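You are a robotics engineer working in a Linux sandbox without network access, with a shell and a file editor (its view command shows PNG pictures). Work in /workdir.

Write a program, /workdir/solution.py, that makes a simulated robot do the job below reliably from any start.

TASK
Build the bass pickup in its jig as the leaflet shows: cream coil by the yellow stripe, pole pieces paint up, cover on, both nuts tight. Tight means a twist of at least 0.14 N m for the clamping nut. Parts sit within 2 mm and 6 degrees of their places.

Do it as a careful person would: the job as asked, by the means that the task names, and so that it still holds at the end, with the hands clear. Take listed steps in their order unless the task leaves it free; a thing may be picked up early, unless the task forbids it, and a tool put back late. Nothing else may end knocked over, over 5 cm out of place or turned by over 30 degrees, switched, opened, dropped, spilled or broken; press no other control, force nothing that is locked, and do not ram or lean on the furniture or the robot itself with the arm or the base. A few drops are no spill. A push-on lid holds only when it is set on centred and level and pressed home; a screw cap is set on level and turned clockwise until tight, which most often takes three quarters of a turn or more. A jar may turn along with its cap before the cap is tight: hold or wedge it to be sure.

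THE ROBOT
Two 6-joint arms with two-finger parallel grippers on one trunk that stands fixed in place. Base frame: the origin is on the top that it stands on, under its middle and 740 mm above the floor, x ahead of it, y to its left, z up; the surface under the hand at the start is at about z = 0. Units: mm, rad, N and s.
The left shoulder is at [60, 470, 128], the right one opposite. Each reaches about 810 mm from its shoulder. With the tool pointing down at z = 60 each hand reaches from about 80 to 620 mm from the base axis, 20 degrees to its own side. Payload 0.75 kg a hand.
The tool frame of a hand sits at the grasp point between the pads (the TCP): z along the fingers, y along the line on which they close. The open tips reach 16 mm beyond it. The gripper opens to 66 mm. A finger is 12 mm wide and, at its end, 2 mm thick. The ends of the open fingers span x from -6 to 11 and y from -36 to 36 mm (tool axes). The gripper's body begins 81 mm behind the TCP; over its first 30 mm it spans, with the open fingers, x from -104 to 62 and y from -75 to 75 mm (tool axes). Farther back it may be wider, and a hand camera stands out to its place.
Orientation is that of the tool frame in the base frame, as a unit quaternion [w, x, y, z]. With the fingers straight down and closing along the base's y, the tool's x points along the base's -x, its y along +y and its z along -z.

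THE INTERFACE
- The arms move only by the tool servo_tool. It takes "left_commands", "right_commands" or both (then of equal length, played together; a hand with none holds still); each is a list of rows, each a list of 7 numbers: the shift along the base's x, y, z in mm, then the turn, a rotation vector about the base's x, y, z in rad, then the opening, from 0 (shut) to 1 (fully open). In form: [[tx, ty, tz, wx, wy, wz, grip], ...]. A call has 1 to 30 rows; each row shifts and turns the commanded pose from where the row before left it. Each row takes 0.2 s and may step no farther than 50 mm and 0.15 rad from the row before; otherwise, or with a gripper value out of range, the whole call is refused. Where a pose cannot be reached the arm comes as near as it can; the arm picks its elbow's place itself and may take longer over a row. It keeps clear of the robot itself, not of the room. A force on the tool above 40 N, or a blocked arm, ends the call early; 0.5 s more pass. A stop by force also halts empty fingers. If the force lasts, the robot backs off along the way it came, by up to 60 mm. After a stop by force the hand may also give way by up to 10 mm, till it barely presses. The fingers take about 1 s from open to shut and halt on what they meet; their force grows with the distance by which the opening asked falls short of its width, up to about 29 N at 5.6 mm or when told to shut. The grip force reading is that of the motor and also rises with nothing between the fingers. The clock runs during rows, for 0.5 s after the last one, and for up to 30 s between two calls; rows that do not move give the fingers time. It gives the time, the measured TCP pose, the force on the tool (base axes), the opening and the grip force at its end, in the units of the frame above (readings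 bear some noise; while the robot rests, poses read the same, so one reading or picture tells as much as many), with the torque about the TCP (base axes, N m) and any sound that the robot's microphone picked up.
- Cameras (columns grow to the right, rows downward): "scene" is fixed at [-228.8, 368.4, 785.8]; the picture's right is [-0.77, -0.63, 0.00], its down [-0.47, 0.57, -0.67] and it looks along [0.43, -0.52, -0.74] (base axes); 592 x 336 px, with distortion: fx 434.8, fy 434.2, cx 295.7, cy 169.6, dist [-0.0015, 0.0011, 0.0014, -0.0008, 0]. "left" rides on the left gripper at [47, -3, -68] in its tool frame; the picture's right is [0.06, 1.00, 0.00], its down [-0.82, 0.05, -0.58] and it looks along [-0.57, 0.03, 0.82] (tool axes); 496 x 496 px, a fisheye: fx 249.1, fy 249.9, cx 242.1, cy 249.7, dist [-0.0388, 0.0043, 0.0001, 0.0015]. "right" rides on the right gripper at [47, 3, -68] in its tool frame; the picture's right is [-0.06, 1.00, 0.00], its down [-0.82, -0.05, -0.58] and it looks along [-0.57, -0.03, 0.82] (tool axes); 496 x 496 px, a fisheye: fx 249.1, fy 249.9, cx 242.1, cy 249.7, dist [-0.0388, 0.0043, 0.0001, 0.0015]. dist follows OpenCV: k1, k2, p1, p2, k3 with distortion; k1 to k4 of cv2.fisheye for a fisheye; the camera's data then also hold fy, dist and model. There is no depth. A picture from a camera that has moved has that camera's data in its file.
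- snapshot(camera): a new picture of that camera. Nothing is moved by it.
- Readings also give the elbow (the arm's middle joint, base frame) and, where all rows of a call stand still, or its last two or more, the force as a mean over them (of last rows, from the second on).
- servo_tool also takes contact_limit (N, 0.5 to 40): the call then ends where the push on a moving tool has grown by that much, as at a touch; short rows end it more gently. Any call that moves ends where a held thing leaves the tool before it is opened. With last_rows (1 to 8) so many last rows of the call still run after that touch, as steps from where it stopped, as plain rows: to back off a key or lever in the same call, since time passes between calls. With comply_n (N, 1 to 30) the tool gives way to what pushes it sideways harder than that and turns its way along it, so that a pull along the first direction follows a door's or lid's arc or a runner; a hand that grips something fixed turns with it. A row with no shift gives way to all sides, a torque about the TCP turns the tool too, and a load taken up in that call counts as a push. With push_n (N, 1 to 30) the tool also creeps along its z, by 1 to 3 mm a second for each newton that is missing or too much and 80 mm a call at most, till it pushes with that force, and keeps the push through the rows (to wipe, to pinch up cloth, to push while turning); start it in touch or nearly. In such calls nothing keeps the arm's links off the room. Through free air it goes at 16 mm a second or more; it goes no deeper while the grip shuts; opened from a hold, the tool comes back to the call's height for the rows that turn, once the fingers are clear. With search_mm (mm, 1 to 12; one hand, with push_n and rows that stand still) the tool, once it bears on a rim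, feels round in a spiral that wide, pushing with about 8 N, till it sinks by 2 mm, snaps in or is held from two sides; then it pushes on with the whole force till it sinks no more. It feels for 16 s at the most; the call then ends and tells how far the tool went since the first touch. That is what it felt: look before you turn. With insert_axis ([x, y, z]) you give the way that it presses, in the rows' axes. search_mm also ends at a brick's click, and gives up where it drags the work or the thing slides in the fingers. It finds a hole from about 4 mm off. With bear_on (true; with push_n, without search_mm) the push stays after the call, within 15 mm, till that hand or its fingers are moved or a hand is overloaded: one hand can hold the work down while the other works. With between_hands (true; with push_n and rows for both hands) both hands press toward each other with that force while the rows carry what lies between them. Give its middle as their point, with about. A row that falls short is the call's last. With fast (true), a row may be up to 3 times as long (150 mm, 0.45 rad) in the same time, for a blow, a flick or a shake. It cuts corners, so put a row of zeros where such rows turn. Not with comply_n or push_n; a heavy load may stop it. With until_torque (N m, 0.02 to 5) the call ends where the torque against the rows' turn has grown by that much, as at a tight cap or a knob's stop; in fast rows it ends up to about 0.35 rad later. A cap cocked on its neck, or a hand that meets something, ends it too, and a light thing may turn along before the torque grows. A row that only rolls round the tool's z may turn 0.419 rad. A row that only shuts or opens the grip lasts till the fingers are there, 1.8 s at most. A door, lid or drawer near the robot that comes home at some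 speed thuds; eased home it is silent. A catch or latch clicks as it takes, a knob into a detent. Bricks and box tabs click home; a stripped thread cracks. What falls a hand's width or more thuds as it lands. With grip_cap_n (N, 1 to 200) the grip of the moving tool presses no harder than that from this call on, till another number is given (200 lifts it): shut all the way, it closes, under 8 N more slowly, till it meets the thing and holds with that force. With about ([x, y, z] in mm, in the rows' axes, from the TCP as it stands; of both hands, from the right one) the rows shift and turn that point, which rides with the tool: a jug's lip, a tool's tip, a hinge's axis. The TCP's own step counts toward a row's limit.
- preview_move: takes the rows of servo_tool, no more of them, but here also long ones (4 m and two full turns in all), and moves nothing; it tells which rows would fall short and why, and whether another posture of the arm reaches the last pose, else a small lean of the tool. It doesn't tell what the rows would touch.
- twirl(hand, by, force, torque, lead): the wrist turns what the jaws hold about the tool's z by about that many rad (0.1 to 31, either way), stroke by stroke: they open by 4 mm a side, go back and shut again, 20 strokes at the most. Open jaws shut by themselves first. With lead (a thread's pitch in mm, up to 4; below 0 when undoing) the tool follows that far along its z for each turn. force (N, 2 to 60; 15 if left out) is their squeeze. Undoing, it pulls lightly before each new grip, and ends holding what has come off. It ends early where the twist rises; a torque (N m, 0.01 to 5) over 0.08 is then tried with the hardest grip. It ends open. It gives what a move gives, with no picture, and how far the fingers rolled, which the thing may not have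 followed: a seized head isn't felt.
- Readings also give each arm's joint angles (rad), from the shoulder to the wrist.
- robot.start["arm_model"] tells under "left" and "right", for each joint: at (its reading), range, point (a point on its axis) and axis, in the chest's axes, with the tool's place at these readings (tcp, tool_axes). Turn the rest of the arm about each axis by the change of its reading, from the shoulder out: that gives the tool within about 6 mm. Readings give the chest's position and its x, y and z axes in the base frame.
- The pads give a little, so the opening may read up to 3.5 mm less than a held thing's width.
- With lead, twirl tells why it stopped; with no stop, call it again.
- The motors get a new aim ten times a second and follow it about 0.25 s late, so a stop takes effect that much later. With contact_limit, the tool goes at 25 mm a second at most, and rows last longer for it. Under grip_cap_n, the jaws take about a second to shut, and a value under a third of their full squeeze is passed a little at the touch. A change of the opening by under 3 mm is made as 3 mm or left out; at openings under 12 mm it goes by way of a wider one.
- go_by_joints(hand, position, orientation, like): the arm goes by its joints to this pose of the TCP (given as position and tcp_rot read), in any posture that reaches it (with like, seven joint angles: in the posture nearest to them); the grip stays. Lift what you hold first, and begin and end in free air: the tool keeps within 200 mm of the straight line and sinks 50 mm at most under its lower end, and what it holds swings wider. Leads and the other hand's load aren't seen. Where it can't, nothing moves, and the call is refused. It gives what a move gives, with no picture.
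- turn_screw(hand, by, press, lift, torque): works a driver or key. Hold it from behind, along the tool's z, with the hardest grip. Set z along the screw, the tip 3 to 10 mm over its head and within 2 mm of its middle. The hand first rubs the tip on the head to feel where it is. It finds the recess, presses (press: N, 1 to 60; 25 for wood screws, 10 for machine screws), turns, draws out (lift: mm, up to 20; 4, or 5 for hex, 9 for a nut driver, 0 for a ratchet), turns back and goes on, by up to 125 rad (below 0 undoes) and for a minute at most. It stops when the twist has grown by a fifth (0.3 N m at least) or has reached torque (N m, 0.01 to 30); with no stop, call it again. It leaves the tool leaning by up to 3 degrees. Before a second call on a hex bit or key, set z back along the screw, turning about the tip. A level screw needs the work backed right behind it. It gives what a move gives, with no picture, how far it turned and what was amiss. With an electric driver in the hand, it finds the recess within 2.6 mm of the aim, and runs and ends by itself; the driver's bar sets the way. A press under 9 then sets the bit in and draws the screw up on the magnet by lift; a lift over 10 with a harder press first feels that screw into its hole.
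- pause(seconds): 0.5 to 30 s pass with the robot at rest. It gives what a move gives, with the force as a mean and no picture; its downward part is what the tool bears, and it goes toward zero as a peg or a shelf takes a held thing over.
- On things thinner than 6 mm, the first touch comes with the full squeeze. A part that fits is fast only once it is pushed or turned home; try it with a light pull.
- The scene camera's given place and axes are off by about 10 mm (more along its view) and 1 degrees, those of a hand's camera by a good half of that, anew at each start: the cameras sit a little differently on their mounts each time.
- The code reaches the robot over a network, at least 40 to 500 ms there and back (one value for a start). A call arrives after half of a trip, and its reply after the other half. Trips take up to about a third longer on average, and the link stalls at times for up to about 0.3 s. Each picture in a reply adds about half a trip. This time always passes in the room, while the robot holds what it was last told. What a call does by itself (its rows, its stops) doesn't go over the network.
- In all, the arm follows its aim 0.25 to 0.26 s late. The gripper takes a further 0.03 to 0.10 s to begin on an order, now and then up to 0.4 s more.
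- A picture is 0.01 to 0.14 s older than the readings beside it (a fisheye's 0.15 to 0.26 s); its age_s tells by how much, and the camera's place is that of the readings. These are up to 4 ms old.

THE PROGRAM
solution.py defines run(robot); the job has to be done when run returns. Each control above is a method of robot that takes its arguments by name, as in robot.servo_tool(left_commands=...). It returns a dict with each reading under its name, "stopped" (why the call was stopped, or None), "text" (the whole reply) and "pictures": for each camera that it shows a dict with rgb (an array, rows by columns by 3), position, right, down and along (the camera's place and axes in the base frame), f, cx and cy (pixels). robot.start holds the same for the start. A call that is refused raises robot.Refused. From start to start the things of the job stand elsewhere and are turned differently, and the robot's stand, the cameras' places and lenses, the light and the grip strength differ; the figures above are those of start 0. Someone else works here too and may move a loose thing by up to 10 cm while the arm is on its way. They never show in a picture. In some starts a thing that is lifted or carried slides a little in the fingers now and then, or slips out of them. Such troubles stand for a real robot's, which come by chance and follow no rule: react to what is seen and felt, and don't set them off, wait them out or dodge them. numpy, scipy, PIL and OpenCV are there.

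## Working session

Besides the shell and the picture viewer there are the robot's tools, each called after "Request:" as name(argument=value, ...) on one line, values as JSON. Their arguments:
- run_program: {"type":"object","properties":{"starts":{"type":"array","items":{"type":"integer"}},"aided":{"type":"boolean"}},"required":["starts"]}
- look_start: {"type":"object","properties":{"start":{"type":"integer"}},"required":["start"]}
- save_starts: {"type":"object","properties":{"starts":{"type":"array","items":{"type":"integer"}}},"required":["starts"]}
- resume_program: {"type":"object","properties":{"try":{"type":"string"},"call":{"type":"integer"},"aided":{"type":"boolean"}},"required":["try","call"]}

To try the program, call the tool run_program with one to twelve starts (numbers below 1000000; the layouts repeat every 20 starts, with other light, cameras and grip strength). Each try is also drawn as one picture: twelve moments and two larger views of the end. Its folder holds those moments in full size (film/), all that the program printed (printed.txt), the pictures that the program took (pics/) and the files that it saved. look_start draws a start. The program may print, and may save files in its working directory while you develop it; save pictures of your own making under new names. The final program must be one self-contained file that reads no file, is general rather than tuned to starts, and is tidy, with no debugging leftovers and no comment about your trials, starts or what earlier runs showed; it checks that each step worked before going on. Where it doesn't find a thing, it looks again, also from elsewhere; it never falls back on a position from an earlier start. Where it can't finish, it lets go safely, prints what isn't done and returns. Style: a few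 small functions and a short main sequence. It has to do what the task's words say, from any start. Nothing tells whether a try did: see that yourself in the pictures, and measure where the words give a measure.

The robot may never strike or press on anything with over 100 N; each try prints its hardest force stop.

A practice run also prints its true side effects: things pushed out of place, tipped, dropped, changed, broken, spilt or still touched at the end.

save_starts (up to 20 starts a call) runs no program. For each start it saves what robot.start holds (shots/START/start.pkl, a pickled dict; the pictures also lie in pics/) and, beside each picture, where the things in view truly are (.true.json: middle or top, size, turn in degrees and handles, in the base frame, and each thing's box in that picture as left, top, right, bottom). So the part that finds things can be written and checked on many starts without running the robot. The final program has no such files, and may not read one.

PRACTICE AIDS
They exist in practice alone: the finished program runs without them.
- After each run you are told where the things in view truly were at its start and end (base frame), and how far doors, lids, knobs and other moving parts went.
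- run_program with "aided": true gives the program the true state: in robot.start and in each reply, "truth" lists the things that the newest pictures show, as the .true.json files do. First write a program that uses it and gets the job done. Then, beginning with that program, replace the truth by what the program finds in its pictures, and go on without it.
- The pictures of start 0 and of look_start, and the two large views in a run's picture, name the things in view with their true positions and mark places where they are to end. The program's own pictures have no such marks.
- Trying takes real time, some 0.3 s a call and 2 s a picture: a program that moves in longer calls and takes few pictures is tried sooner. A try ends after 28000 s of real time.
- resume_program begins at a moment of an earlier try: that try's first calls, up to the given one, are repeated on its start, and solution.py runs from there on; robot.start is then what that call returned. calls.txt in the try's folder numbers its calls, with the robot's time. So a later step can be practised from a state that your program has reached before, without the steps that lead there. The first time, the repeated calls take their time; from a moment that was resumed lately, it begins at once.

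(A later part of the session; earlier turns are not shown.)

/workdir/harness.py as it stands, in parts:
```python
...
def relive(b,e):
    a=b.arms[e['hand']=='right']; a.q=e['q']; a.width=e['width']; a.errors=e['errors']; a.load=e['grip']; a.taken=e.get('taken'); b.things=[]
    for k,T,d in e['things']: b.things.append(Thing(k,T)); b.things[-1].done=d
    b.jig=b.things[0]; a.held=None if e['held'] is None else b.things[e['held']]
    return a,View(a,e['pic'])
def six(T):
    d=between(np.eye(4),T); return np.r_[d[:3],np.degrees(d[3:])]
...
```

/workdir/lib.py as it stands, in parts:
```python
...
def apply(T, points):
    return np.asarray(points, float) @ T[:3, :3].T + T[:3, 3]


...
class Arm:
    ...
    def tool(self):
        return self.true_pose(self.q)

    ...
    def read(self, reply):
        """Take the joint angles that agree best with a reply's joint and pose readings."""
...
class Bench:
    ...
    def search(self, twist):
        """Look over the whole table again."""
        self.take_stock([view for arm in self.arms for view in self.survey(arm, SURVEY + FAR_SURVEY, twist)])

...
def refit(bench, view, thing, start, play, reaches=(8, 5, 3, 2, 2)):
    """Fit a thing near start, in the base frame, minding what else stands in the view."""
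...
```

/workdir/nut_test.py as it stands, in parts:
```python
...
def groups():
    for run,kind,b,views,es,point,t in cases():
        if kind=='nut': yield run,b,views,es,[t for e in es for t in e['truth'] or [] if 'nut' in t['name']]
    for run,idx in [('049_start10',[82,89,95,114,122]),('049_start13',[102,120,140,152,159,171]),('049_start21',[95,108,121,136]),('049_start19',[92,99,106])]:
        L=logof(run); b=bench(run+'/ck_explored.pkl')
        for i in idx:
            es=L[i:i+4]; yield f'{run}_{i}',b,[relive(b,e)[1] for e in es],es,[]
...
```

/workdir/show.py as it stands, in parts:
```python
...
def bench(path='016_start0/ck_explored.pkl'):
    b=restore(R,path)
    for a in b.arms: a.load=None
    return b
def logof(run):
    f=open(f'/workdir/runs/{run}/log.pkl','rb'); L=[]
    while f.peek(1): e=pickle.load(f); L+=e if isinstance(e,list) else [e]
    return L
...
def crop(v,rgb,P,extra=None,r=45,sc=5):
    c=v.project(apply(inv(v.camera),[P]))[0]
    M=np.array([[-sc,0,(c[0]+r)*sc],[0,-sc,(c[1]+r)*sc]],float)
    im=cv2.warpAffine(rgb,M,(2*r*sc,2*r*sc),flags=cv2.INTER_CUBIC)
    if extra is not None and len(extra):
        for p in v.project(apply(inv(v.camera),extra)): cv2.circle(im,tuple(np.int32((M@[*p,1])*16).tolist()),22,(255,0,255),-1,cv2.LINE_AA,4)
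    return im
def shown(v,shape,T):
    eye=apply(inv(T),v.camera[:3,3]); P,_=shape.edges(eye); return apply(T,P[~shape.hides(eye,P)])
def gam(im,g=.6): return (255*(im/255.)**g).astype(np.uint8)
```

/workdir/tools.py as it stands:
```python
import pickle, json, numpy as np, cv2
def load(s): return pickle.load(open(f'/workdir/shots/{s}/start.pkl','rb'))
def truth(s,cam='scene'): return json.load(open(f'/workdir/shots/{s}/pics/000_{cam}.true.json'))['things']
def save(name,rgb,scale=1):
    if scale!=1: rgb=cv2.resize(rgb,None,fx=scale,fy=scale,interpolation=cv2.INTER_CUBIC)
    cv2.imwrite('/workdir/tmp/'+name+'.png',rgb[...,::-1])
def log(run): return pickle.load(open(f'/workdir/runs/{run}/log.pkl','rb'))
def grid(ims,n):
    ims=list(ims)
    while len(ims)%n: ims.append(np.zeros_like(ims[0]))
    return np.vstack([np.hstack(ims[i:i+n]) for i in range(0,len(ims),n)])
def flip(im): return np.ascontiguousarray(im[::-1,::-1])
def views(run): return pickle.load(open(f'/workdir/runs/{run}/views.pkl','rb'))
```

View /workdir/tmp/s.png

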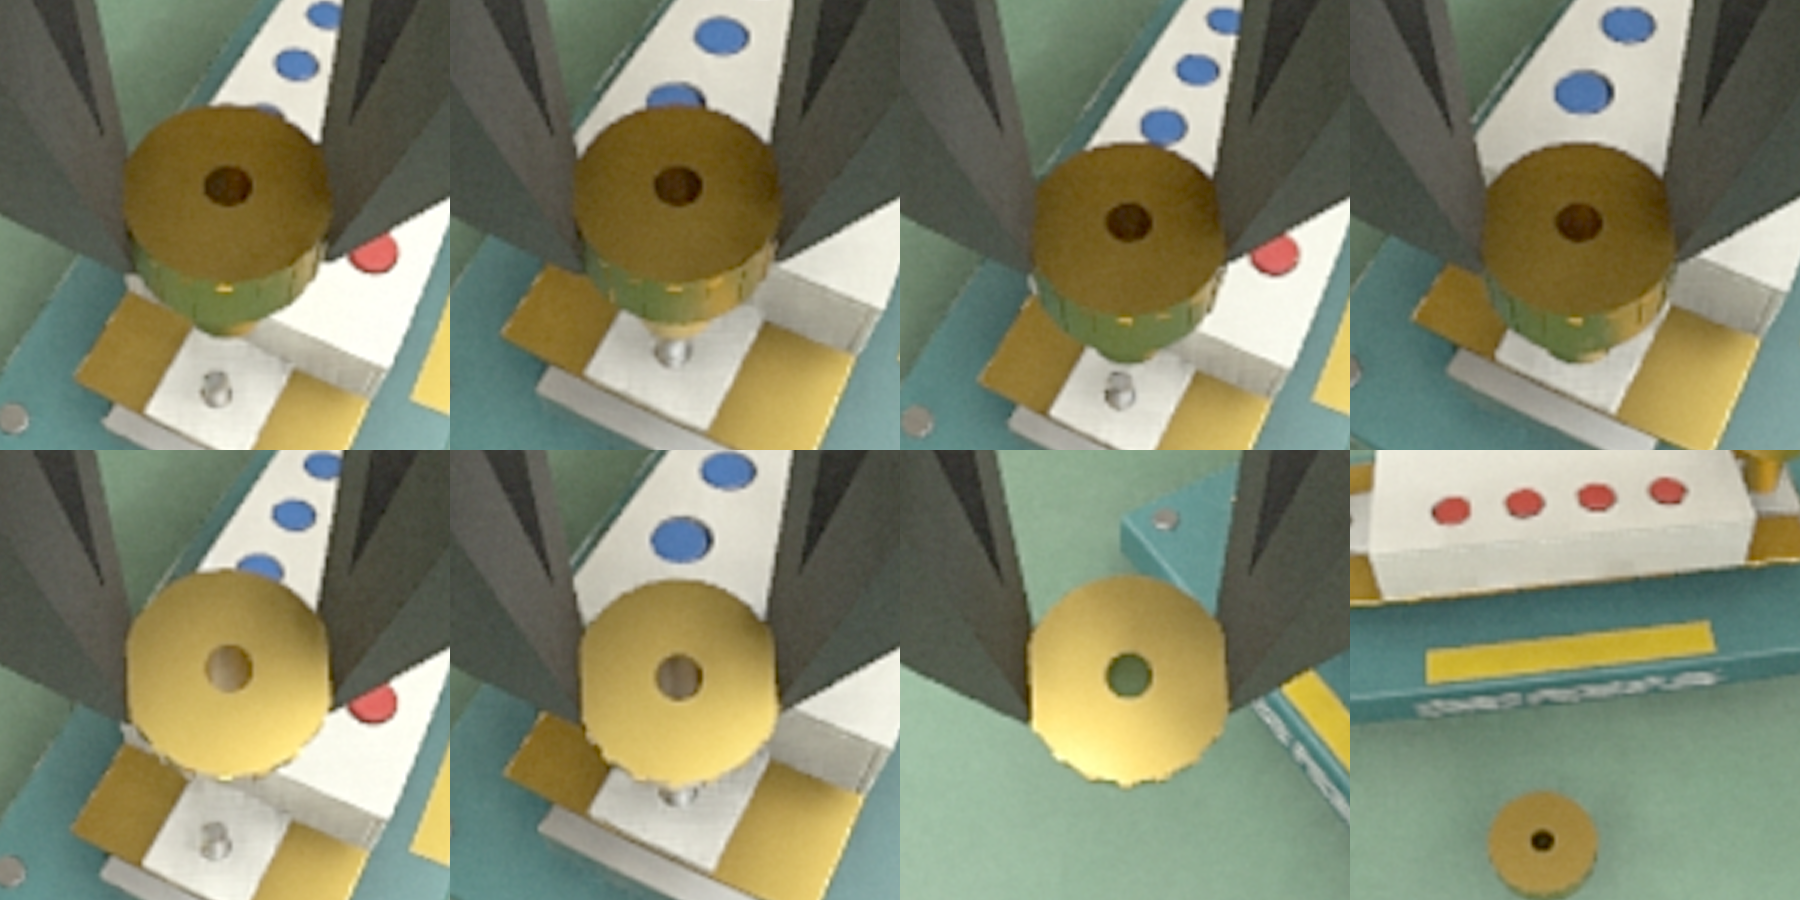

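```bash
cd /workdir && cat > jigs.py <<'E'
import sys,glob,re,collections,numpy as np
np.set_printoptions(precision=2,suppress=True,linewidth=200)
C=collections.defaultdict(list)
for f in sorted(sum((glob.glob(f'runs/{r}*/log.txt') for r in sys.argv[1:]),[])):
    L=open(f).read().split('\n'); kind=None
    for i,l in enumerate(L):
        m=re.search(r'\[(\d+)\] load (\w+)',l)
        if m: pic,kind=m.groups()
        if l.startswith('jig'):
            v=np.array(re.search(r'\[(.*)\]',l).group(1).split(),float); s=l.split()
            C[kind].append((f.split('/')[1],pic,float(s[1]),int(s[2]),v))
for k,v in C.items():
    A=np.array([x[4] for x in v]); print(k,len(v),A.mean(0),A.std(0),'score',np.percentile([x[2] for x in v],[1,10,50]),np.percentile([x[3] for x in v],[1,10,50]))
    for x in v:
        if abs(x[4][2])>1.8 or np.abs(x[4][:2]).max()>2 or np.abs(x[4][3:]).max()>.9: print('    ',*x)
E
python jigs.py 053 049 048
```

```text
plate 68 [-0.03 -0.07 -0.27 -0.01 -0.03 -0.01] [0.29 0.58 0.43 0.05 0.08 0.12] score [0.84 0.89 0.97] [ 82.   85.7 134.5]
cream 68 [ 0.42 -0.2   0.38  0.01 -0.07 -0.01] [0.28 0.2  0.37 0.05 0.05 0.13] score [0.74 0.77 0.81] [ 76.37  99.4  131.5 ]
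black 68 [ 0.65 -0.28 -0.01  0.04 -0.01 -0.03] [0.51 0.28 0.36 0.1  0.05 0.18] score [0.67 0.75 0.79] [ 80.01 114.   124.5 ]
blue 325 [ 0.44  0.4  -0.11  0.04 -0.03 -0.  ] [0.59 0.36 0.51 0.09 0.05 0.14] score [0.7  0.75 0.82] [ 84.24 109.4  145.  ]
     048_start11 80 0.81 108 [2.1 1.5 0.3 0.  0.  0.2]
     048_start11 84 0.82 112 [ 2.4  1.4  0.4  0.  -0.   0.1]
     048_start11 104 0.84 123 [ 2.5  0.5  0.1 -0.   0.  -0.2]
     048_start11 105 0.87 122 [ 2.4  0.4 -0.  -0.1  0.  -0.3]
     048_start11 106 0.82 117 [ 2.4  0.6 -0.  -0.   0.  -0.1]
     048_start11 107 0.83 116 [ 2.4  0.5  0.1 -0.1  0.  -0.2]
     048_start11 108 0.79 117 [ 2.4  0.7  0.4  0.   0.  -0.2]
     048_start11 109 0.83 116 [ 2.6  0.7  0.1 -0.   0.  -0.2]
red 274 [ 0.2   0.23  0.14 -0.   -0.04  0.03] [0.32 0.39 0.48 0.07 0.06 0.11] score [0.69 0.75 0.82] [ 93.  111.  136.5]
cover 61 [-0.01 -0.05  0.02 -0.    0.   -0.  ] [0.33 0.52 0.45 0.03 0.   0.14] score [0.   0.78 0.93] [ 0. 17. 46.]
nut 122 [ 0.12  0.16 -0.48  0.01  0.    0.01] [0.31 0.32 0.84 0.07 0.02 0.08] score [0.71 0.78 0.83] [101.1 125.1 139.5]
     048_start16 109 0.74 109 [ 0.  -0.4 -3.9 -0.1  0.   0.1]
     049_start40 117 0.71 90 [ 0.4  0.7 -1.9 -0.  -0.  -0. ]
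     053_start21 115 0.75 120 [-0.1  0.2 -3.8  0.1  0.  -0.2]
     053_start21 117 0.77 123 [ 0.2  0.3 -4.2  0.1  0.1 -0.2]
     053_start21 119 0.75 121 [-0.1  0.3 -4.2  0.1  0.1 -0.3]
     053_start3 125 0.7 143 [-0.2  1.  -3.6  0.1  0.1  0. ]
```

```bash
cd /workdir && cat > t.py <<'E'
from show import *
for run,i in (('048_start16',109),('049_start40',117),('053_start21',115),('053_start21',117),('053_start3',125),('048_start11',104),('048_start11',84)):
    L=logof(run); b=bench(run+'/ck_explored.pkl'); a,v=relive(b,L[i])
    for reaches in ((8,5,3,2,2),(5,3,2,2),(3,3,2,2)):
        f=refit(b,v,b.jig,b.jig.pose,JIG_PLAY,reaches); print(run,i,reaches,round(f.score,2),f.count,six(inv(b.jig.pose)@f.pose))
    f=refit(b,v,b.jig,b.jig.pose,[5,5,.5,.004,.004,.03]); print(run,i,'tight',round(f.score,2),f.count,six(inv(b.jig.pose)@f.pose))
E
python t.py
```

```text
048_start16 109 (8, 5, 3, 2, 2) 0.74 111 [ 0.02 -0.43 -3.94 -0.08  0.04  0.08]
048_start16 109 (5, 3, 2, 2) 0.74 111 [ 0.02 -0.42 -3.94 -0.08  0.04  0.08]
048_start16 109 (3, 3, 2, 2) 0.84 124 [ 0.54 -0.32 -0.48  0.07 -0.06  0.01]
048_start16 109 tight 0.84 124 [ 0.55 -0.32 -0.16  0.05 -0.05  0.05]
049_start40 117 (8, 5, 3, 2, 2) 0.71 90 [ 0.38  0.71 -1.91 -0.02 -0.   -0.05]
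049_start40 117 (5, 3, 2, 2) 0.8 120 [ 0.45  0.75 -1.54 -0.02  0.   -0.04]
049_start40 117 (3, 3, 2, 2) 0.81 121 [ 0.45  0.75 -1.52 -0.01  0.01 -0.04]
049_start40 117 tight 0.78 116 [ 0.6   0.94 -0.24 -0.04 -0.02 -0.13]
053_start21 115 (8, 5, 3, 2, 2) 0.75 120 [-0.13  0.25 -3.84  0.11  0.04 -0.19]
053_start21 115 (5, 3, 2, 2) 0.75 123 [-0.1   0.3  -3.4   0.17  0.05 -0.28]
053_start21 115 (3, 3, 2, 2) 0.8 129 [ 0.57  0.59 -0.48 -0.05 -0.02 -0.05]
053_start21 115 tight 0.78 125 [ 0.61  0.62 -0.18 -0.07 -0.03 -0.07]
053_start21 117 (8, 5, 3, 2, 2) 0.77 123 [ 0.15  0.32 -4.25  0.08  0.05 -0.15]
053_start21 117 (5, 3, 2, 2) 0.73 116 [ 0.77  0.65 -1.14  0.    0.03 -0.06]
053_start21 117 (3, 3, 2, 2) 0.82 130 [ 0.94  0.77 -0.39 -0.02 -0.04 -0.04]
053_start21 117 tight 0.86 135 [ 0.99  0.82 -0.02 -0.01 -0.05 -0.08]
053_start3 125 (8, 5, 3, 2, 2) 0.69 140 [-0.22  1.01 -3.57  0.1   0.07  0.03]
053_start3 125 (5, 3, 2, 2) 0.7 138 [-0.03  0.25 -0.44 -0.03  0.01  0.05]
053_start3 125 (3, 3, 2, 2) 0.69 137 [-0.03  0.25 -0.38 -0.02  0.    0.05]
053_start3 125 tight 0.7 139 [-0.01  0.27 -0.19  0.02 -0.    0.05]
048_start11 104 (8, 5, 3, 2, 2) 0.84 123 [ 2.52  0.52  0.07 -0.04  0.01 -0.21]
048_start11 104 (5, 3, 2, 2) 0.85 125 [ 2.52  0.51  0.07 -0.04  0.01 -0.22]
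048_start11 104 (3, 3, 2, 2) 0.72 107 [ 1.82  0.27 -0.86  0.11 -0.01 -0.32]
048_start11 104 tight 0.86 126 [ 2.51  0.51  0.05 -0.05  0.01 -0.2 ]
048_start11 84 (8, 5, 3, 2, 2) 0.82 112 [ 2.36  1.43  0.35  0.03 -0.01  0.09]
048_start11 84 (5, 3, 2, 2) 0.82 112 [ 2.36  1.44  0.36  0.03 -0.01  0.1 ]
048_start11 84 (3, 3, 2, 2) 0.64 86 [ 1.31  1.44  0.26  0.03 -0.05  0.51]
048_start11 84 tight 0.82 113 [ 2.36  1.46  0.22  0.04 -0.    0.08]
```

```bash
cd /workdir && cat > t.py <<'E'
import sys,glob,re,collections,numpy as np
np.set_printoptions(precision=2,suppress=True,linewidth=200)
C=collections.defaultdict(list)
for f in sorted(sum((glob.glob(f'runs/{r}*/log.txt') for r in ('053','049','048','054')),[])):
    for l in open(f):
        m=re.search(r'\[(\d+)\] load (\w+) (\S+) (\d+) (.*)',l)
        if m: C[m.group(2)].append((float(m.group(3)),f.split('/')[1],m.group(1),m.group(5)))
for k,v in C.items():
    print(k,len(v),np.percentile([x[0] for x in v],[0,2,10,50]))
    for x in sorted(v)[:9]: print('   ',*x)
E
python t.py
```

```text
plate 112 [0.5  0.73 0.77 0.82]
    0.5 048_start46 28 [-0.3 -0.2 -2.8  0.8  0.   0.1]
    0.68 048_start46 26 [-0.1 -0.1 -3.9 -0.9  0.  -0. ]
    0.73 048_start8 38 [-0.1 -0.1  0.4 -0.1  0.  -0.1]
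    0.73 053_start0 27 [-0.  -0.1  0.1 -0.1 -0.  -0.2]
    0.75 048_start9 26 [-0.2  0.2 -0.1  0.1  0.  -0.1]
    0.76 048_start5 26 [-0.1 -0.5  0.2 -0.2 -0.   0. ]
    0.76 048_start7 31 [-0.2  0.3  0.4 -0.  -0.  -0.2]
    0.76 048_start7 33 [ 0.   0.1  0.6 -0.1  0.  -0.1]
    0.76 053_start0 26 [-0.1 -0.   0.1 -0.2 -0.  -0.1]
cream 74 [0.79 0.83 0.86 0.92]
    0.79 054_start9 34 [-0.1 -0.7  0.  -0.8 -0.  -0.1]
    0.83 048_start14 38 [ 0.  -0.2  0.4 -0.7  0.  -0.1]
    0.83 053_start9 32 [-0.  -0.3 -0.  -0.2 -0.  -0. ]
    0.84 049_start9 32 [-0.1 -0.1  0.1  1.  -0.  -0.1]
    0.85 048_start13 33 [ 0.   0.   0.6 -0.4  0.   0.1]
    0.85 048_start8 42 [-0.   0.4  0.5  0.8 -0.   0. ]
    0.86 048_start12 33 [-0.1  0.3  0.1  0.2 -0.  -0.2]
    0.86 049_start15 33 [ 0.  -0.3  0.5 -0.3 -0.  -0.1]
    0.86 053_start10 30 [ 0.  -0.6  0.2 -0.3  0.  -0. ]
black 72 [0.64 0.65 0.69 0.77]
    0.64 049_start19 38 [0.1 0.4 0.7 0.1 0.  0. ]
    0.65 048_start12 37 [ 0.1  0.2  0.  -0.4  0.   0. ]
    0.65 048_start8 48 [ 0.1 -0.  -1.7 -0.3  0.   0.1]
    0.65 053_start10 34 [ 0.1  0.4 -0.  -0.3  0.   0. ]
    0.65 053_start41 37 [ 0.1  0.1  0.5 -0.2  0.   0.1]
    0.66 049_start19 37 [-0.1  0.3  0.5  0.9 -0.   0. ]
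    0.68 054_start10 38 [ 0.   0.1 -0.1  0.1  0.  -0. ]
    0.69 053_start0 37 [-0.1  0.3 -0.1  0.6 -0.  -0. ]
    0.69 053_start17 37 [-0.1  0.2 -0.1  0.5 -0.   0.1]
blue 364 [0.19 0.31 0.44 0.59]
    0.19 048_start11 86 [ 0.8  0.   0.  -0.  -0.  -0. ]
    0.19 048_start13 44 [ 1.9  0.   0.   0.   0.  -0. ]
    0.26 048_start14 83 [ 0.1  0.   0.  -0.   0.   0. ]
    0.29 048_start11 96 [-0.9  0.  -0.  -0.   0.  -0. ]
    0.3 048_start8 68 [ 0.9  0.   0.  -0.  -0.   0. ]
    0.31 048_start11 136 [ 0.3  0.  -0.  -0.  -0.  -0. ]
    0.31 048_start11 82 [-0.3  0.   0.  -0.  -0.   0. ]
    0.31 048_start11 83 [ 1.6  0.   0.  -0.  -0.  -0. ]
    0.32 048_start8 67 [ 1.1  0.  -0.  -0.  -0.  -0. ]
red 297 [0.33 0.41 0.52 0.64]
    0.33 048_start12 70 [-0.5  0.   0.   0.   0.  -0. ]
    0.34 048_start12 69 [-0.8  0.  -0.   0.   0.  -0. ]
    0.35 048_start12 71 [-0.6  0.   0.  -0.   0.   0. ]
    0.35 048_start12 72 [ 0.1  0.   0.   0.   0.  -0. ]
    0.4 049_start14 75 [ 0.1  0.  -0.  -0.  -0.   0. ]
    0.4 049_start9 81 [ 1.1  0.  -0.  -0.   0.  -0. ]
    0.41 049_start9 82 [ 1.1  0.  -0.  -0.  -0.  -0. ]
    0.43 048_start46 88 [ 0.3  0.   0.  -0.  -0.   0. ]
    0.44 048_start14 101 [ 0.  0. -0. -0.  0. -0.]
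cover 96 [0.26 0.65 0.75 0.83]
    0.26 048_start46 97 [ 0.2  1.5 -0.6  1.6  0.   0.1]
    0.3 048_start46 96 [-0.   1.5 -2.4  2.6 -0.   0. ]
    0.69 048_start12 95 [ 0.   0.3  0.7  0.1 -0.   0.1]
    0.7 048_start12 96 [ 0.   0.3  0.7  0.1 -0.   0.1]
    0.73 049_start9 86 [-0.  -0.1  0.3  0.2 -0.   0.2]
    0.73 049_start9 87 [-0.  -0.2  0.3  0.2 -0.   0.2]
    0.74 048_start16 97 [-0.   0.3  0.7  0.1 -0.   0. ]
    0.74 048_start8 112 [-0.2  0.9  0.5  0.1  0.  -0.2]
    0.75 048_start18 92 [-0.1 -0.   0.4  0.  -0.  -0.1]
nut 231 [0.31 0.33 0.43 0.83]
    0.31 053_start21 116 [ 1.3 -0.  -0.4  0.  -0.  -0. ]
    0.31 053_start21 117 [ 1.2 -0.  -0.2  0.   0.   0. ]
    0.31 053_start3 122 [-3.   0.   0.3 -0.   0.1  0. ]
    0.32 049_start13 111 [-0.8 -0.  -0.  -0.   0.1  0. ]
    0.32 049_start13 192 [-1.7 -0.   0.   0.  -0.1  0. ]
    0.33 049_start10 135 [-0.1 -0.  -0.   0.  -0.2  0. ]
    0.33 049_start21 142 [ 1.7 -0.   0.2  0.   0.1  0. ]
    0.35 049_start15 103 [-0.7 -0.  -0.   0.  -0.2 -0. ]
    0.35 053_start21 119 [-0.9 -0.   0.1  0.   0.  -0. ]
```

```bash
cd /workdir && cat > t.py <<'E'
from show import *
import glob,re
ims=[]
for f in sorted(sum((glob.glob(f'runs/{r}*/log.txt') for r in ('053','049','048')),[])):
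    T=open(f).read().split('\n'); run=f.split('/')[1]; L=None
    for i,l in enumerate(T):
        m=re.search(r'\[(\d+)\] load (nut|red|blue) (\S+) (\d+) (.*)',l)
        if m and T[i+1].startswith('jig') and float(m.group(3))<(0.65 if m.group(2)=='nut' else .33):
            L=L or logof(run); b=bench(run+'/ck_explored.pkl'); e=L[int(m.group(1))]; a,v=relive(b,e); print(run,*m.groups())
            if a.taken is None: continue
            im=gam(crop(v,e['pic']['rgb'],apply(v.tool,[0,0,16]),shown(v,a.held.shape,v.tool@a.taken),r=60,sc=2),.6); cv2.putText(im,run[2:]+' '+m.group(1),(2,14),0,.45,(255,255,0)); ims.append(im)
save('s',grid(ims,6))
E
python t.py
```

```text
048_start10 92 nut 0.63 19 [ 0.8  0.   0.1 -0.   0.1  0. ]
048_start11 82 blue 0.31 26 [-0.3  0.   0.  -0.  -0.   0. ]
048_start11 83 blue 0.31 26 [ 1.6  0.   0.  -0.  -0.  -0. ]
048_start8 67 blue 0.32 26 [ 1.1  0.  -0.  -0.  -0.  -0. ]
048_start8 131 nut 0.55 17 [-0.1 -0.   0.   0.   0.5  0. ]
048_start8 132 nut 0.43 13 [ 0.1  0.   0.1 -0.   0.3  0. ]
049_start13 111 nut 0.32 9 [-0.8 -0.  -0.  -0.   0.1  0. ]
049_start13 112 nut 0.41 12 [-0.8 -0.  -0.   0.   0.2  0. ]
049_start13 149 nut 0.56 18 [0.3 0.  0.1 0.  0.3 0. ]
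049_start13 150 nut 0.62 20 [ 0.2 -0.   0.1  0.   0.4  0. ]
049_start14 49 blue 0.32 27 [ 0.7 -0.  -0.  -0.  -0.  -0. ]
049_start19 115 nut 0.57 17 [-0.3 -0.   0.   0.   0.7  0. ]
049_start19 116 nut 0.53 16 [-0.4 -0.   0.  -0.   0.7  0. ]
053_start21 116 nut 0.31 13 [ 1.3 -0.  -0.4  0.  -0.  -0. ]
053_start21 117 nut 0.31 13 [ 1.2 -0.  -0.2  0.   0.   0. ]
053_start21 118 nut 0.37 15 [ 0.5 -0.  -0.5  0.  -0.5 -0. ]
053_start21 119 nut 0.35 15 [-0.9 -0.   0.1  0.   0.  -0. ]
```

View /workdir/tmp/s.png

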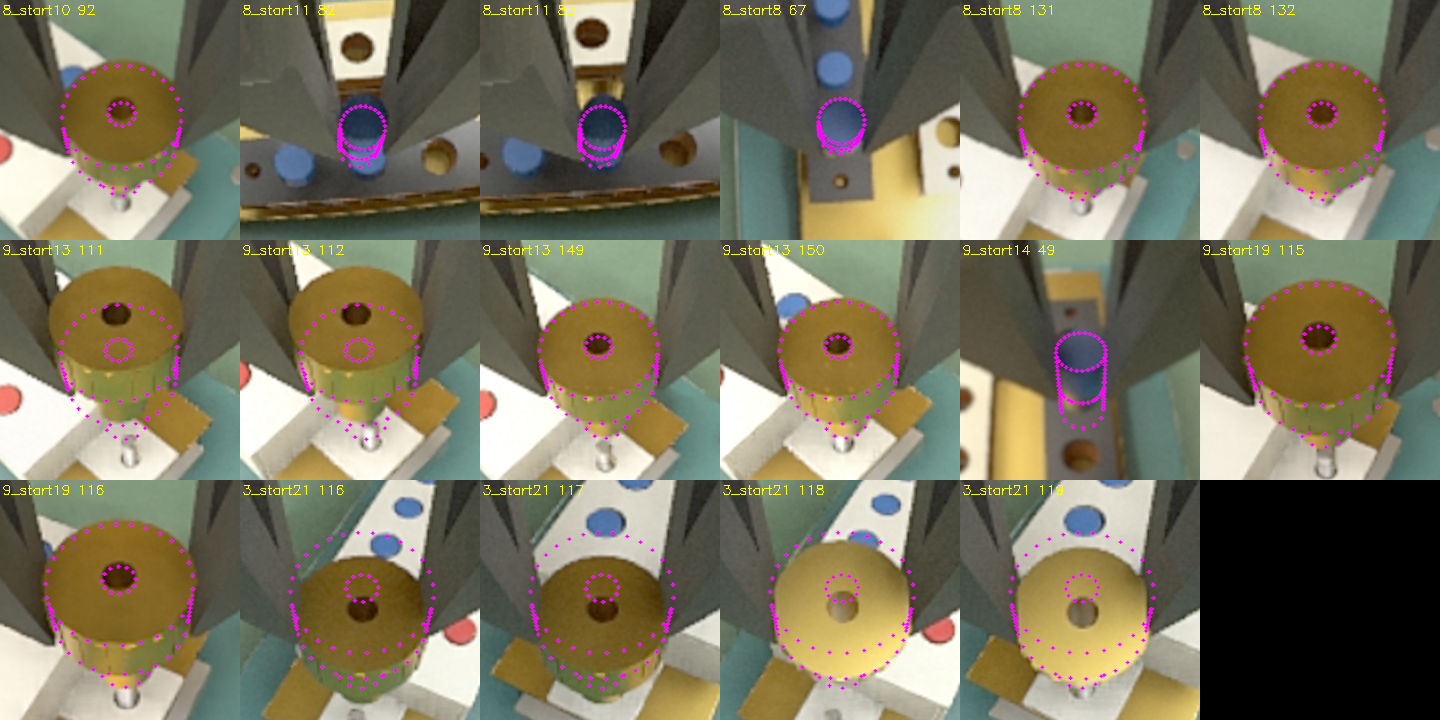

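```bash
cd /workdir && cat > t.py <<'E'
from show import *
import glob,re
ims=[]
for f in sorted(sum((glob.glob(f'runs/{r}*/log.txt') for r in ('053',)),[])):
    T=open(f).read().split('\n'); run=f.split('/')[1]; L=None
    for i,l in enumerate(T):
        m=re.search(r'\[(\d+)\] load (nut) (\S+) (\d+) (.*)',l)
        if m and not T[i+1].startswith('jig'):
            L=L or logof(run); b=bench(run+'/ck_explored.pkl'); e=L[int(m.group(1))]; a,v=relive(b,e); print(run,*m.groups(),T[i+1:i+4])
            im=gam(crop(v,e['pic']['rgb'],apply(v.tool,[0,0,16]),shown(v,a.held.shape,v.tool@a.taken),r=70,sc=2),.6); cv2.putText(im,run[2:]+' '+m.group(1),(2,14),0,.45,(255,255,0)); ims.append(im)
save('s',grid(ims[:24],6))
E
python t.py | cut -c1-200
```

```text
053_start0 92 nut 0.65 36 [-1.8 -0.   0.2  0.  -0.1  0. ] ['  lower -0.6 [0.83 0.66 0.66]', '  lower -4 [1.37 0.71 0.76]', 'FETCH nut right 0.0 [ 411.51 -279.11   15.  ] [0. 0. 1.] to [ 263.84 -113.91
053_start0 104 nut 0.44 28 [-1.2 -0.  -0.9  0.  -0.  -0. ] ['  lower -0.4 [0.62 0.67 1.85]', '  lower -4 [0.82 0.86 1.8 ]', '[105] [106] [107] [108]    round nut 0.0 0.0 0.93 0.7 [[   0.      0.87    
053_start0 111 nut 0.78 43 [-1.1  0.   0.  -0.  -0.1  0. ] ['  lower -1.2 [0.95 0.64 1.02]', '  lower -4 [1.13 0.8  1.01]', 'FETCH nut right 2.8 [ 371.38 -118.62   15.  ] [0. 0. 1.] to [263.48  12.09 
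053_start10 92 nut 0.78 42 [-0.9 -0.   0.4  0.   0.  -0. ] ['  lower -1.4 [0.1  1.12 1.04]', '  lower -4 [0.83 1.32 0.77]', 'FETCH nut right 0.2 [ 250.94 -278.06   15.  ] [0. 0. 1.] to [ 168.73 -114.3
053_start10 104 nut 0.57 37 [-0.9 -0.  -0.6 -0.   0.4  0. ] ['  lower -1.1 [0.13 0.23 0.85]', '  lower -4 [0.62 0.37 0.79]', '[105] [106] [107] [108]    round nut 0.0 0.0 0.92 0.71 [[   0.      0.86  
053_start10 111 nut 0.68 36 [-1.3 -0.   0.2  0.  -0.   0. ] ['  lower -0.1 [1.05 0.97 1.17]', '  lower -4 [1.69 2.16 1.17]', 'FETCH nut right 0.3 [ 251.82 -277.18   15.  ] [0. 0. 1.] to [168.73  11.65
053_start13 100 nut 0.93 41 [-0.4 -0.   1.9 -0.  -0.4  0. ] ['  lower -1.2 [0.41 0.18 2.3 ]', 'FETCH nut right 0.0 [ 330.48 -319.76   15.  ] [0. 0. 1.] to [206.19 -62.12  38.  ] lean 0', '[101] track 
053_start13 112 nut 0.73 57 [-0.7 -0.  -1.7  0.   1.   0. ] ['  lower -2.1 [-0.36  0.03  1.47]', '[113] [114] [115] [116]    round nut 0.0 0.0 0.76 0.39 [[ -0.05  -0.99  -0.11 370.98]', ' [  0.26  -0.
053_start13 119 nut 0.37 14 [-0.3 -0.   0.8  0.  -0.1  0. ] ['  lower -0.4 [ 0.45 -0.39 -0.01]', '  lower -4 [ 0.25 -0.22 -1.43]', 'FETCH nut left 0.1 [250.49 239.57  15.  ] [0. 0. 1.] to [205.78  63.
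053_start17 92 nut 0.93 37 [-0.4 -0.   0.3  0.  -0.1 -0. ] ['  lower -0.3 [0.5  0.73 3.05]', '  lower -4 [0.49 0.65 3.1 ]', 'FETCH nut right 0.0 [ 330.78 -318.86   15.  ] [0. 0. 1.] to [ 268.12 -107.8
053_start17 104 nut 0.76 29 [ 0.6  0.  -1.  -0.   0.1 -0. ] ['  lower -0.9 [0.49 0.88 1.73]', '  lower -4 [0.27 1.53 1.62]', 'FETCH nut left 0.3 [170.35   2.06  15.  ] [0. 0. 1.] to [266.65  18.17  38
053_start19 105 nut 0.98 50 [ 0.3 -0.   0.2  0.  -0.2 -0. ] ['  lower -1.6 [-0.06 -0.23  1.01]', '  lower -4 [ 0.1  -0.2   0.97]', 'FETCH nut right 0.0 [ 369.89 -319.93   15.  ] [0. 0. 1.] to [312.94 
053_start19 117 nut 0.80 41 [-1.3  0.   1.4 -0.  -1.1  0. ] ['  lower 1.3 [0.39 0.83 5.8 ]', '[118] [119] [120] [121]    round nut 0.0 0.0 0.86 0.63 [[  0.     0.86  -0.5  179.19]', ' [  0.    -0.5   
053_start19 124 nut 0.67 36 [-4.7 -0.   1.4  0.   0.1  0. ] ['  lower -1.6 [-0.4   0.28  3.02]', 'FETCH nut left 0.1 [129.87   0.69  15.  ] [0. 0. 1.] to [312.39  63.41  38.  ] lean 0', '[125] track n
053_start21 92 nut 0.89 40 [-0.3 -0.   0.6  0.  -0.1 -0. ] ['  lower -0.5 [0.22 0.25 0.29]', '  lower -4 [0.25 0.06 0.23]', 'FETCH nut right 0.0 [ 370.09 -279.58   15.  ] [0. 0. 1.] to [ 270.06 -115.9
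053_start21 104 nut 0.48 31 [-1.   0.  -0.7  0.  -0.3 -0. ] ['  lower -0.6 [-0.5  -0.55  0.45]', '  lower -4 [0.94 0.64 0.67]', '[105] [106] [107] [108]    round nut 0.0 0.0 0.94 0.59 [[  -0.      0.4
053_start21 111 nut 0.72 39 [-0.9 -0.   0.  -0.   0.1  0. ] ['  lower -1.1 [0.32 0.8  0.23]', '  lower -4 [1.18 0.98 0.31]', 'FETCH nut right 3.1 [ 411.65 -238.9    15.  ] [0. 0. 1.] to [271.41  10.02
053_start21 120 nut 0.35 15 [-0.5  0.  -0.6 -0.  -0.2 -0. ] ['  lower -0.9 [1.5  2.09 3.18]', '[121] [122] [123] [124]    round nut 0.0 0.0 0.93 0.94 [[  1.     0.     0.   172.71]', ' [ -0.     1.   
053_start24 127 nut 0.93 39 [ 0.2 -0.   0.9  0.  -0.9 -0. ] ['  lower -1.1 [ 0.46 -0.11  3.35]', 'FETCH nut right 0.0 [ 370.57 -319.87   15.  ] [0. 0. 1.] to [313.42 -66.09  38.  ] lean 0', '[128] tra
053_start24 139 nut 0.97 38 [-0.6 -0.  -0.1  0.   0.3 -0. ] ['  lower -2.0 [1.  1.4 1.4]', '  lower -4 [0.78 1.66 1.23]', 'FETCH nut left 0.1 [210.88   2.29  15.  ] [0. 0. 1.] to [315.96  59.88  38.  
053_start25 90 nut 0.88 37 [-0.4 -0.   0.1  0.   0.   0. ] ['  lower -0.2 [0.79 0.58 1.11]', '  lower -4 [1.96 2.13 0.76]', 'FETCH nut right 0.1 [ 252.47 -317.21   15.  ] [0. 0. 1.] to [ 164.2  -113.3
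053_start25 102 nut 0.53 34 [-2.2  0.  -1.  -0.   0.4 -0. ] ['  lower -0.5 [0.23 0.38 1.74]', '  lower -4 [2.13 1.63 0.84]', '[103] [104] [105] [106]    round nut 0.0 0.0 0.93 0.65 [[  -0.      1.    
053_start25 109 nut 0.97 39 [ 0.2 -0.   0.2  0.   0.2  0. ] ['  lower -0.3 [0.45 0.47 1.15]', '  lower -4 [1.03 1.61 0.83]', 'FETCH nut right 0.1 [ 251.25 -317.82   15.  ] [0. 0. 1.] to [161.67  12.6 
053_start3 96 nut 0.48 30 [-2.3 -0.  -0.9 -0.  -0.  -0. ] ['  lower -0.6 [0.79 1.07 2.09]', '  lower -4 [1.21 1.11 1.05]', '[97] [98] [99] [100]    round nut 0.0 0.0 0.94 0.64 [[  -0.      0.86    0.5
053_start3 103 nut 0.77 41 [-0.1 -0.  -0.   0.  -0.1 -0. ] ['  lower -0.3 [-0.53 -0.33 -1.15]', '  lower -4 [ 0.61  1.24 -1.24]', 'FETCH nut right 0.1 [ 251.05 -198.32   15.  ] [0. 0. 1.] to [ 109.35 
053_start3 115 nut 0.36 23 [ 0.4 -0.  -0.   0.   0.2 -0. ] ['  lower -0.2 [ 0.01 -0.14 -0.1 ]', '  lower -4 [ 0.32  0.05 -0.58]', '[116] [117] [118] [119]    round nut 0.0 0.0 0.94 0.7 [[   0.      0.
053_start3 122 nut 0.31 17 [-3.   0.   0.3 -0.   0.1  0. ] ['  lower -1.3 [0.98 1.25 1.59]', '  lower -4 [1.48 1.41 1.25]', 'FETCH nut right 0.2 [ 252.29 -277.87   15.  ] [0. 0. 1.] to [109.64  12.37 
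053_start41 92 nut 0.88 38 [-1.1 -0.   1.3  0.  -0.2 -0. ] ['  lower -0.5 [0.9  0.49 0.9 ]', '  lower -4 [1.39 0.83 0.69]', 'FETCH nut right 0.0 [ 371.51 -238.65   15.  ] [0. 0. 1.] to [ 269.23 -116.2
053_start41 104 nut 0.44 28 [-1.9 -0.  -1.3  0.  -0.3  0. ] ['  lower -1.4 [0.48 0.34 1.74]', '  lower -4 [1.9  1.02 0.92]', '[105] [106] [107] [108]    round nut 0.0 0.0 0.85 0.46 [[   0.2     0.61  
053_start41 111 nut 0.80 43 [-1.7 -0.   0.3  0.   0.1 -0. ] ['  lower -1.4 [-0.06  0.31  0.08]', '  lower -4 [1.58 0.72 0.12]', 'FETCH nut right 2.9 [ 411.97 -239.34   15.  ] [0. 0. 1.] to [270.63   9
053_start5 90 nut 0.92 35 [-1.4 -0.   1.7  0.   0.1 -0. ] ['  lower -0.6 [0.44 0.09 1.64]', '  lower -4 [1.21 1.37 1.39]', 'FETCH nut right 0.1 [ 251.48 -318.14   15.  ] [0. 0. 1.] to [ 160.57 -114.14
053_start5 102 nut 0.46 29 [-2.6 -0.  -1.  -0.  -0.1  0. ] ['  lower -0.7 [-0.53  0.17  2.23]', '  lower -4 [0.74 0.58 2.1 ]', '[103] [104] [105] [106]    round nut 0.0 0.0 0.86 0.5 [[  -0.05    1.   
053_start5 109 nut 0.97 37 [-0.6 -0.   1.2  0.   0.2  0. ] ['  lower -0.3 [1.42 0.39 1.71]', '  lower -4 [1.76 2.02 1.51]', 'FETCH nut right 0.1 [ 252.23 -317.39   15.  ] [0. 0. 1.] to [158.54  11.84 
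```

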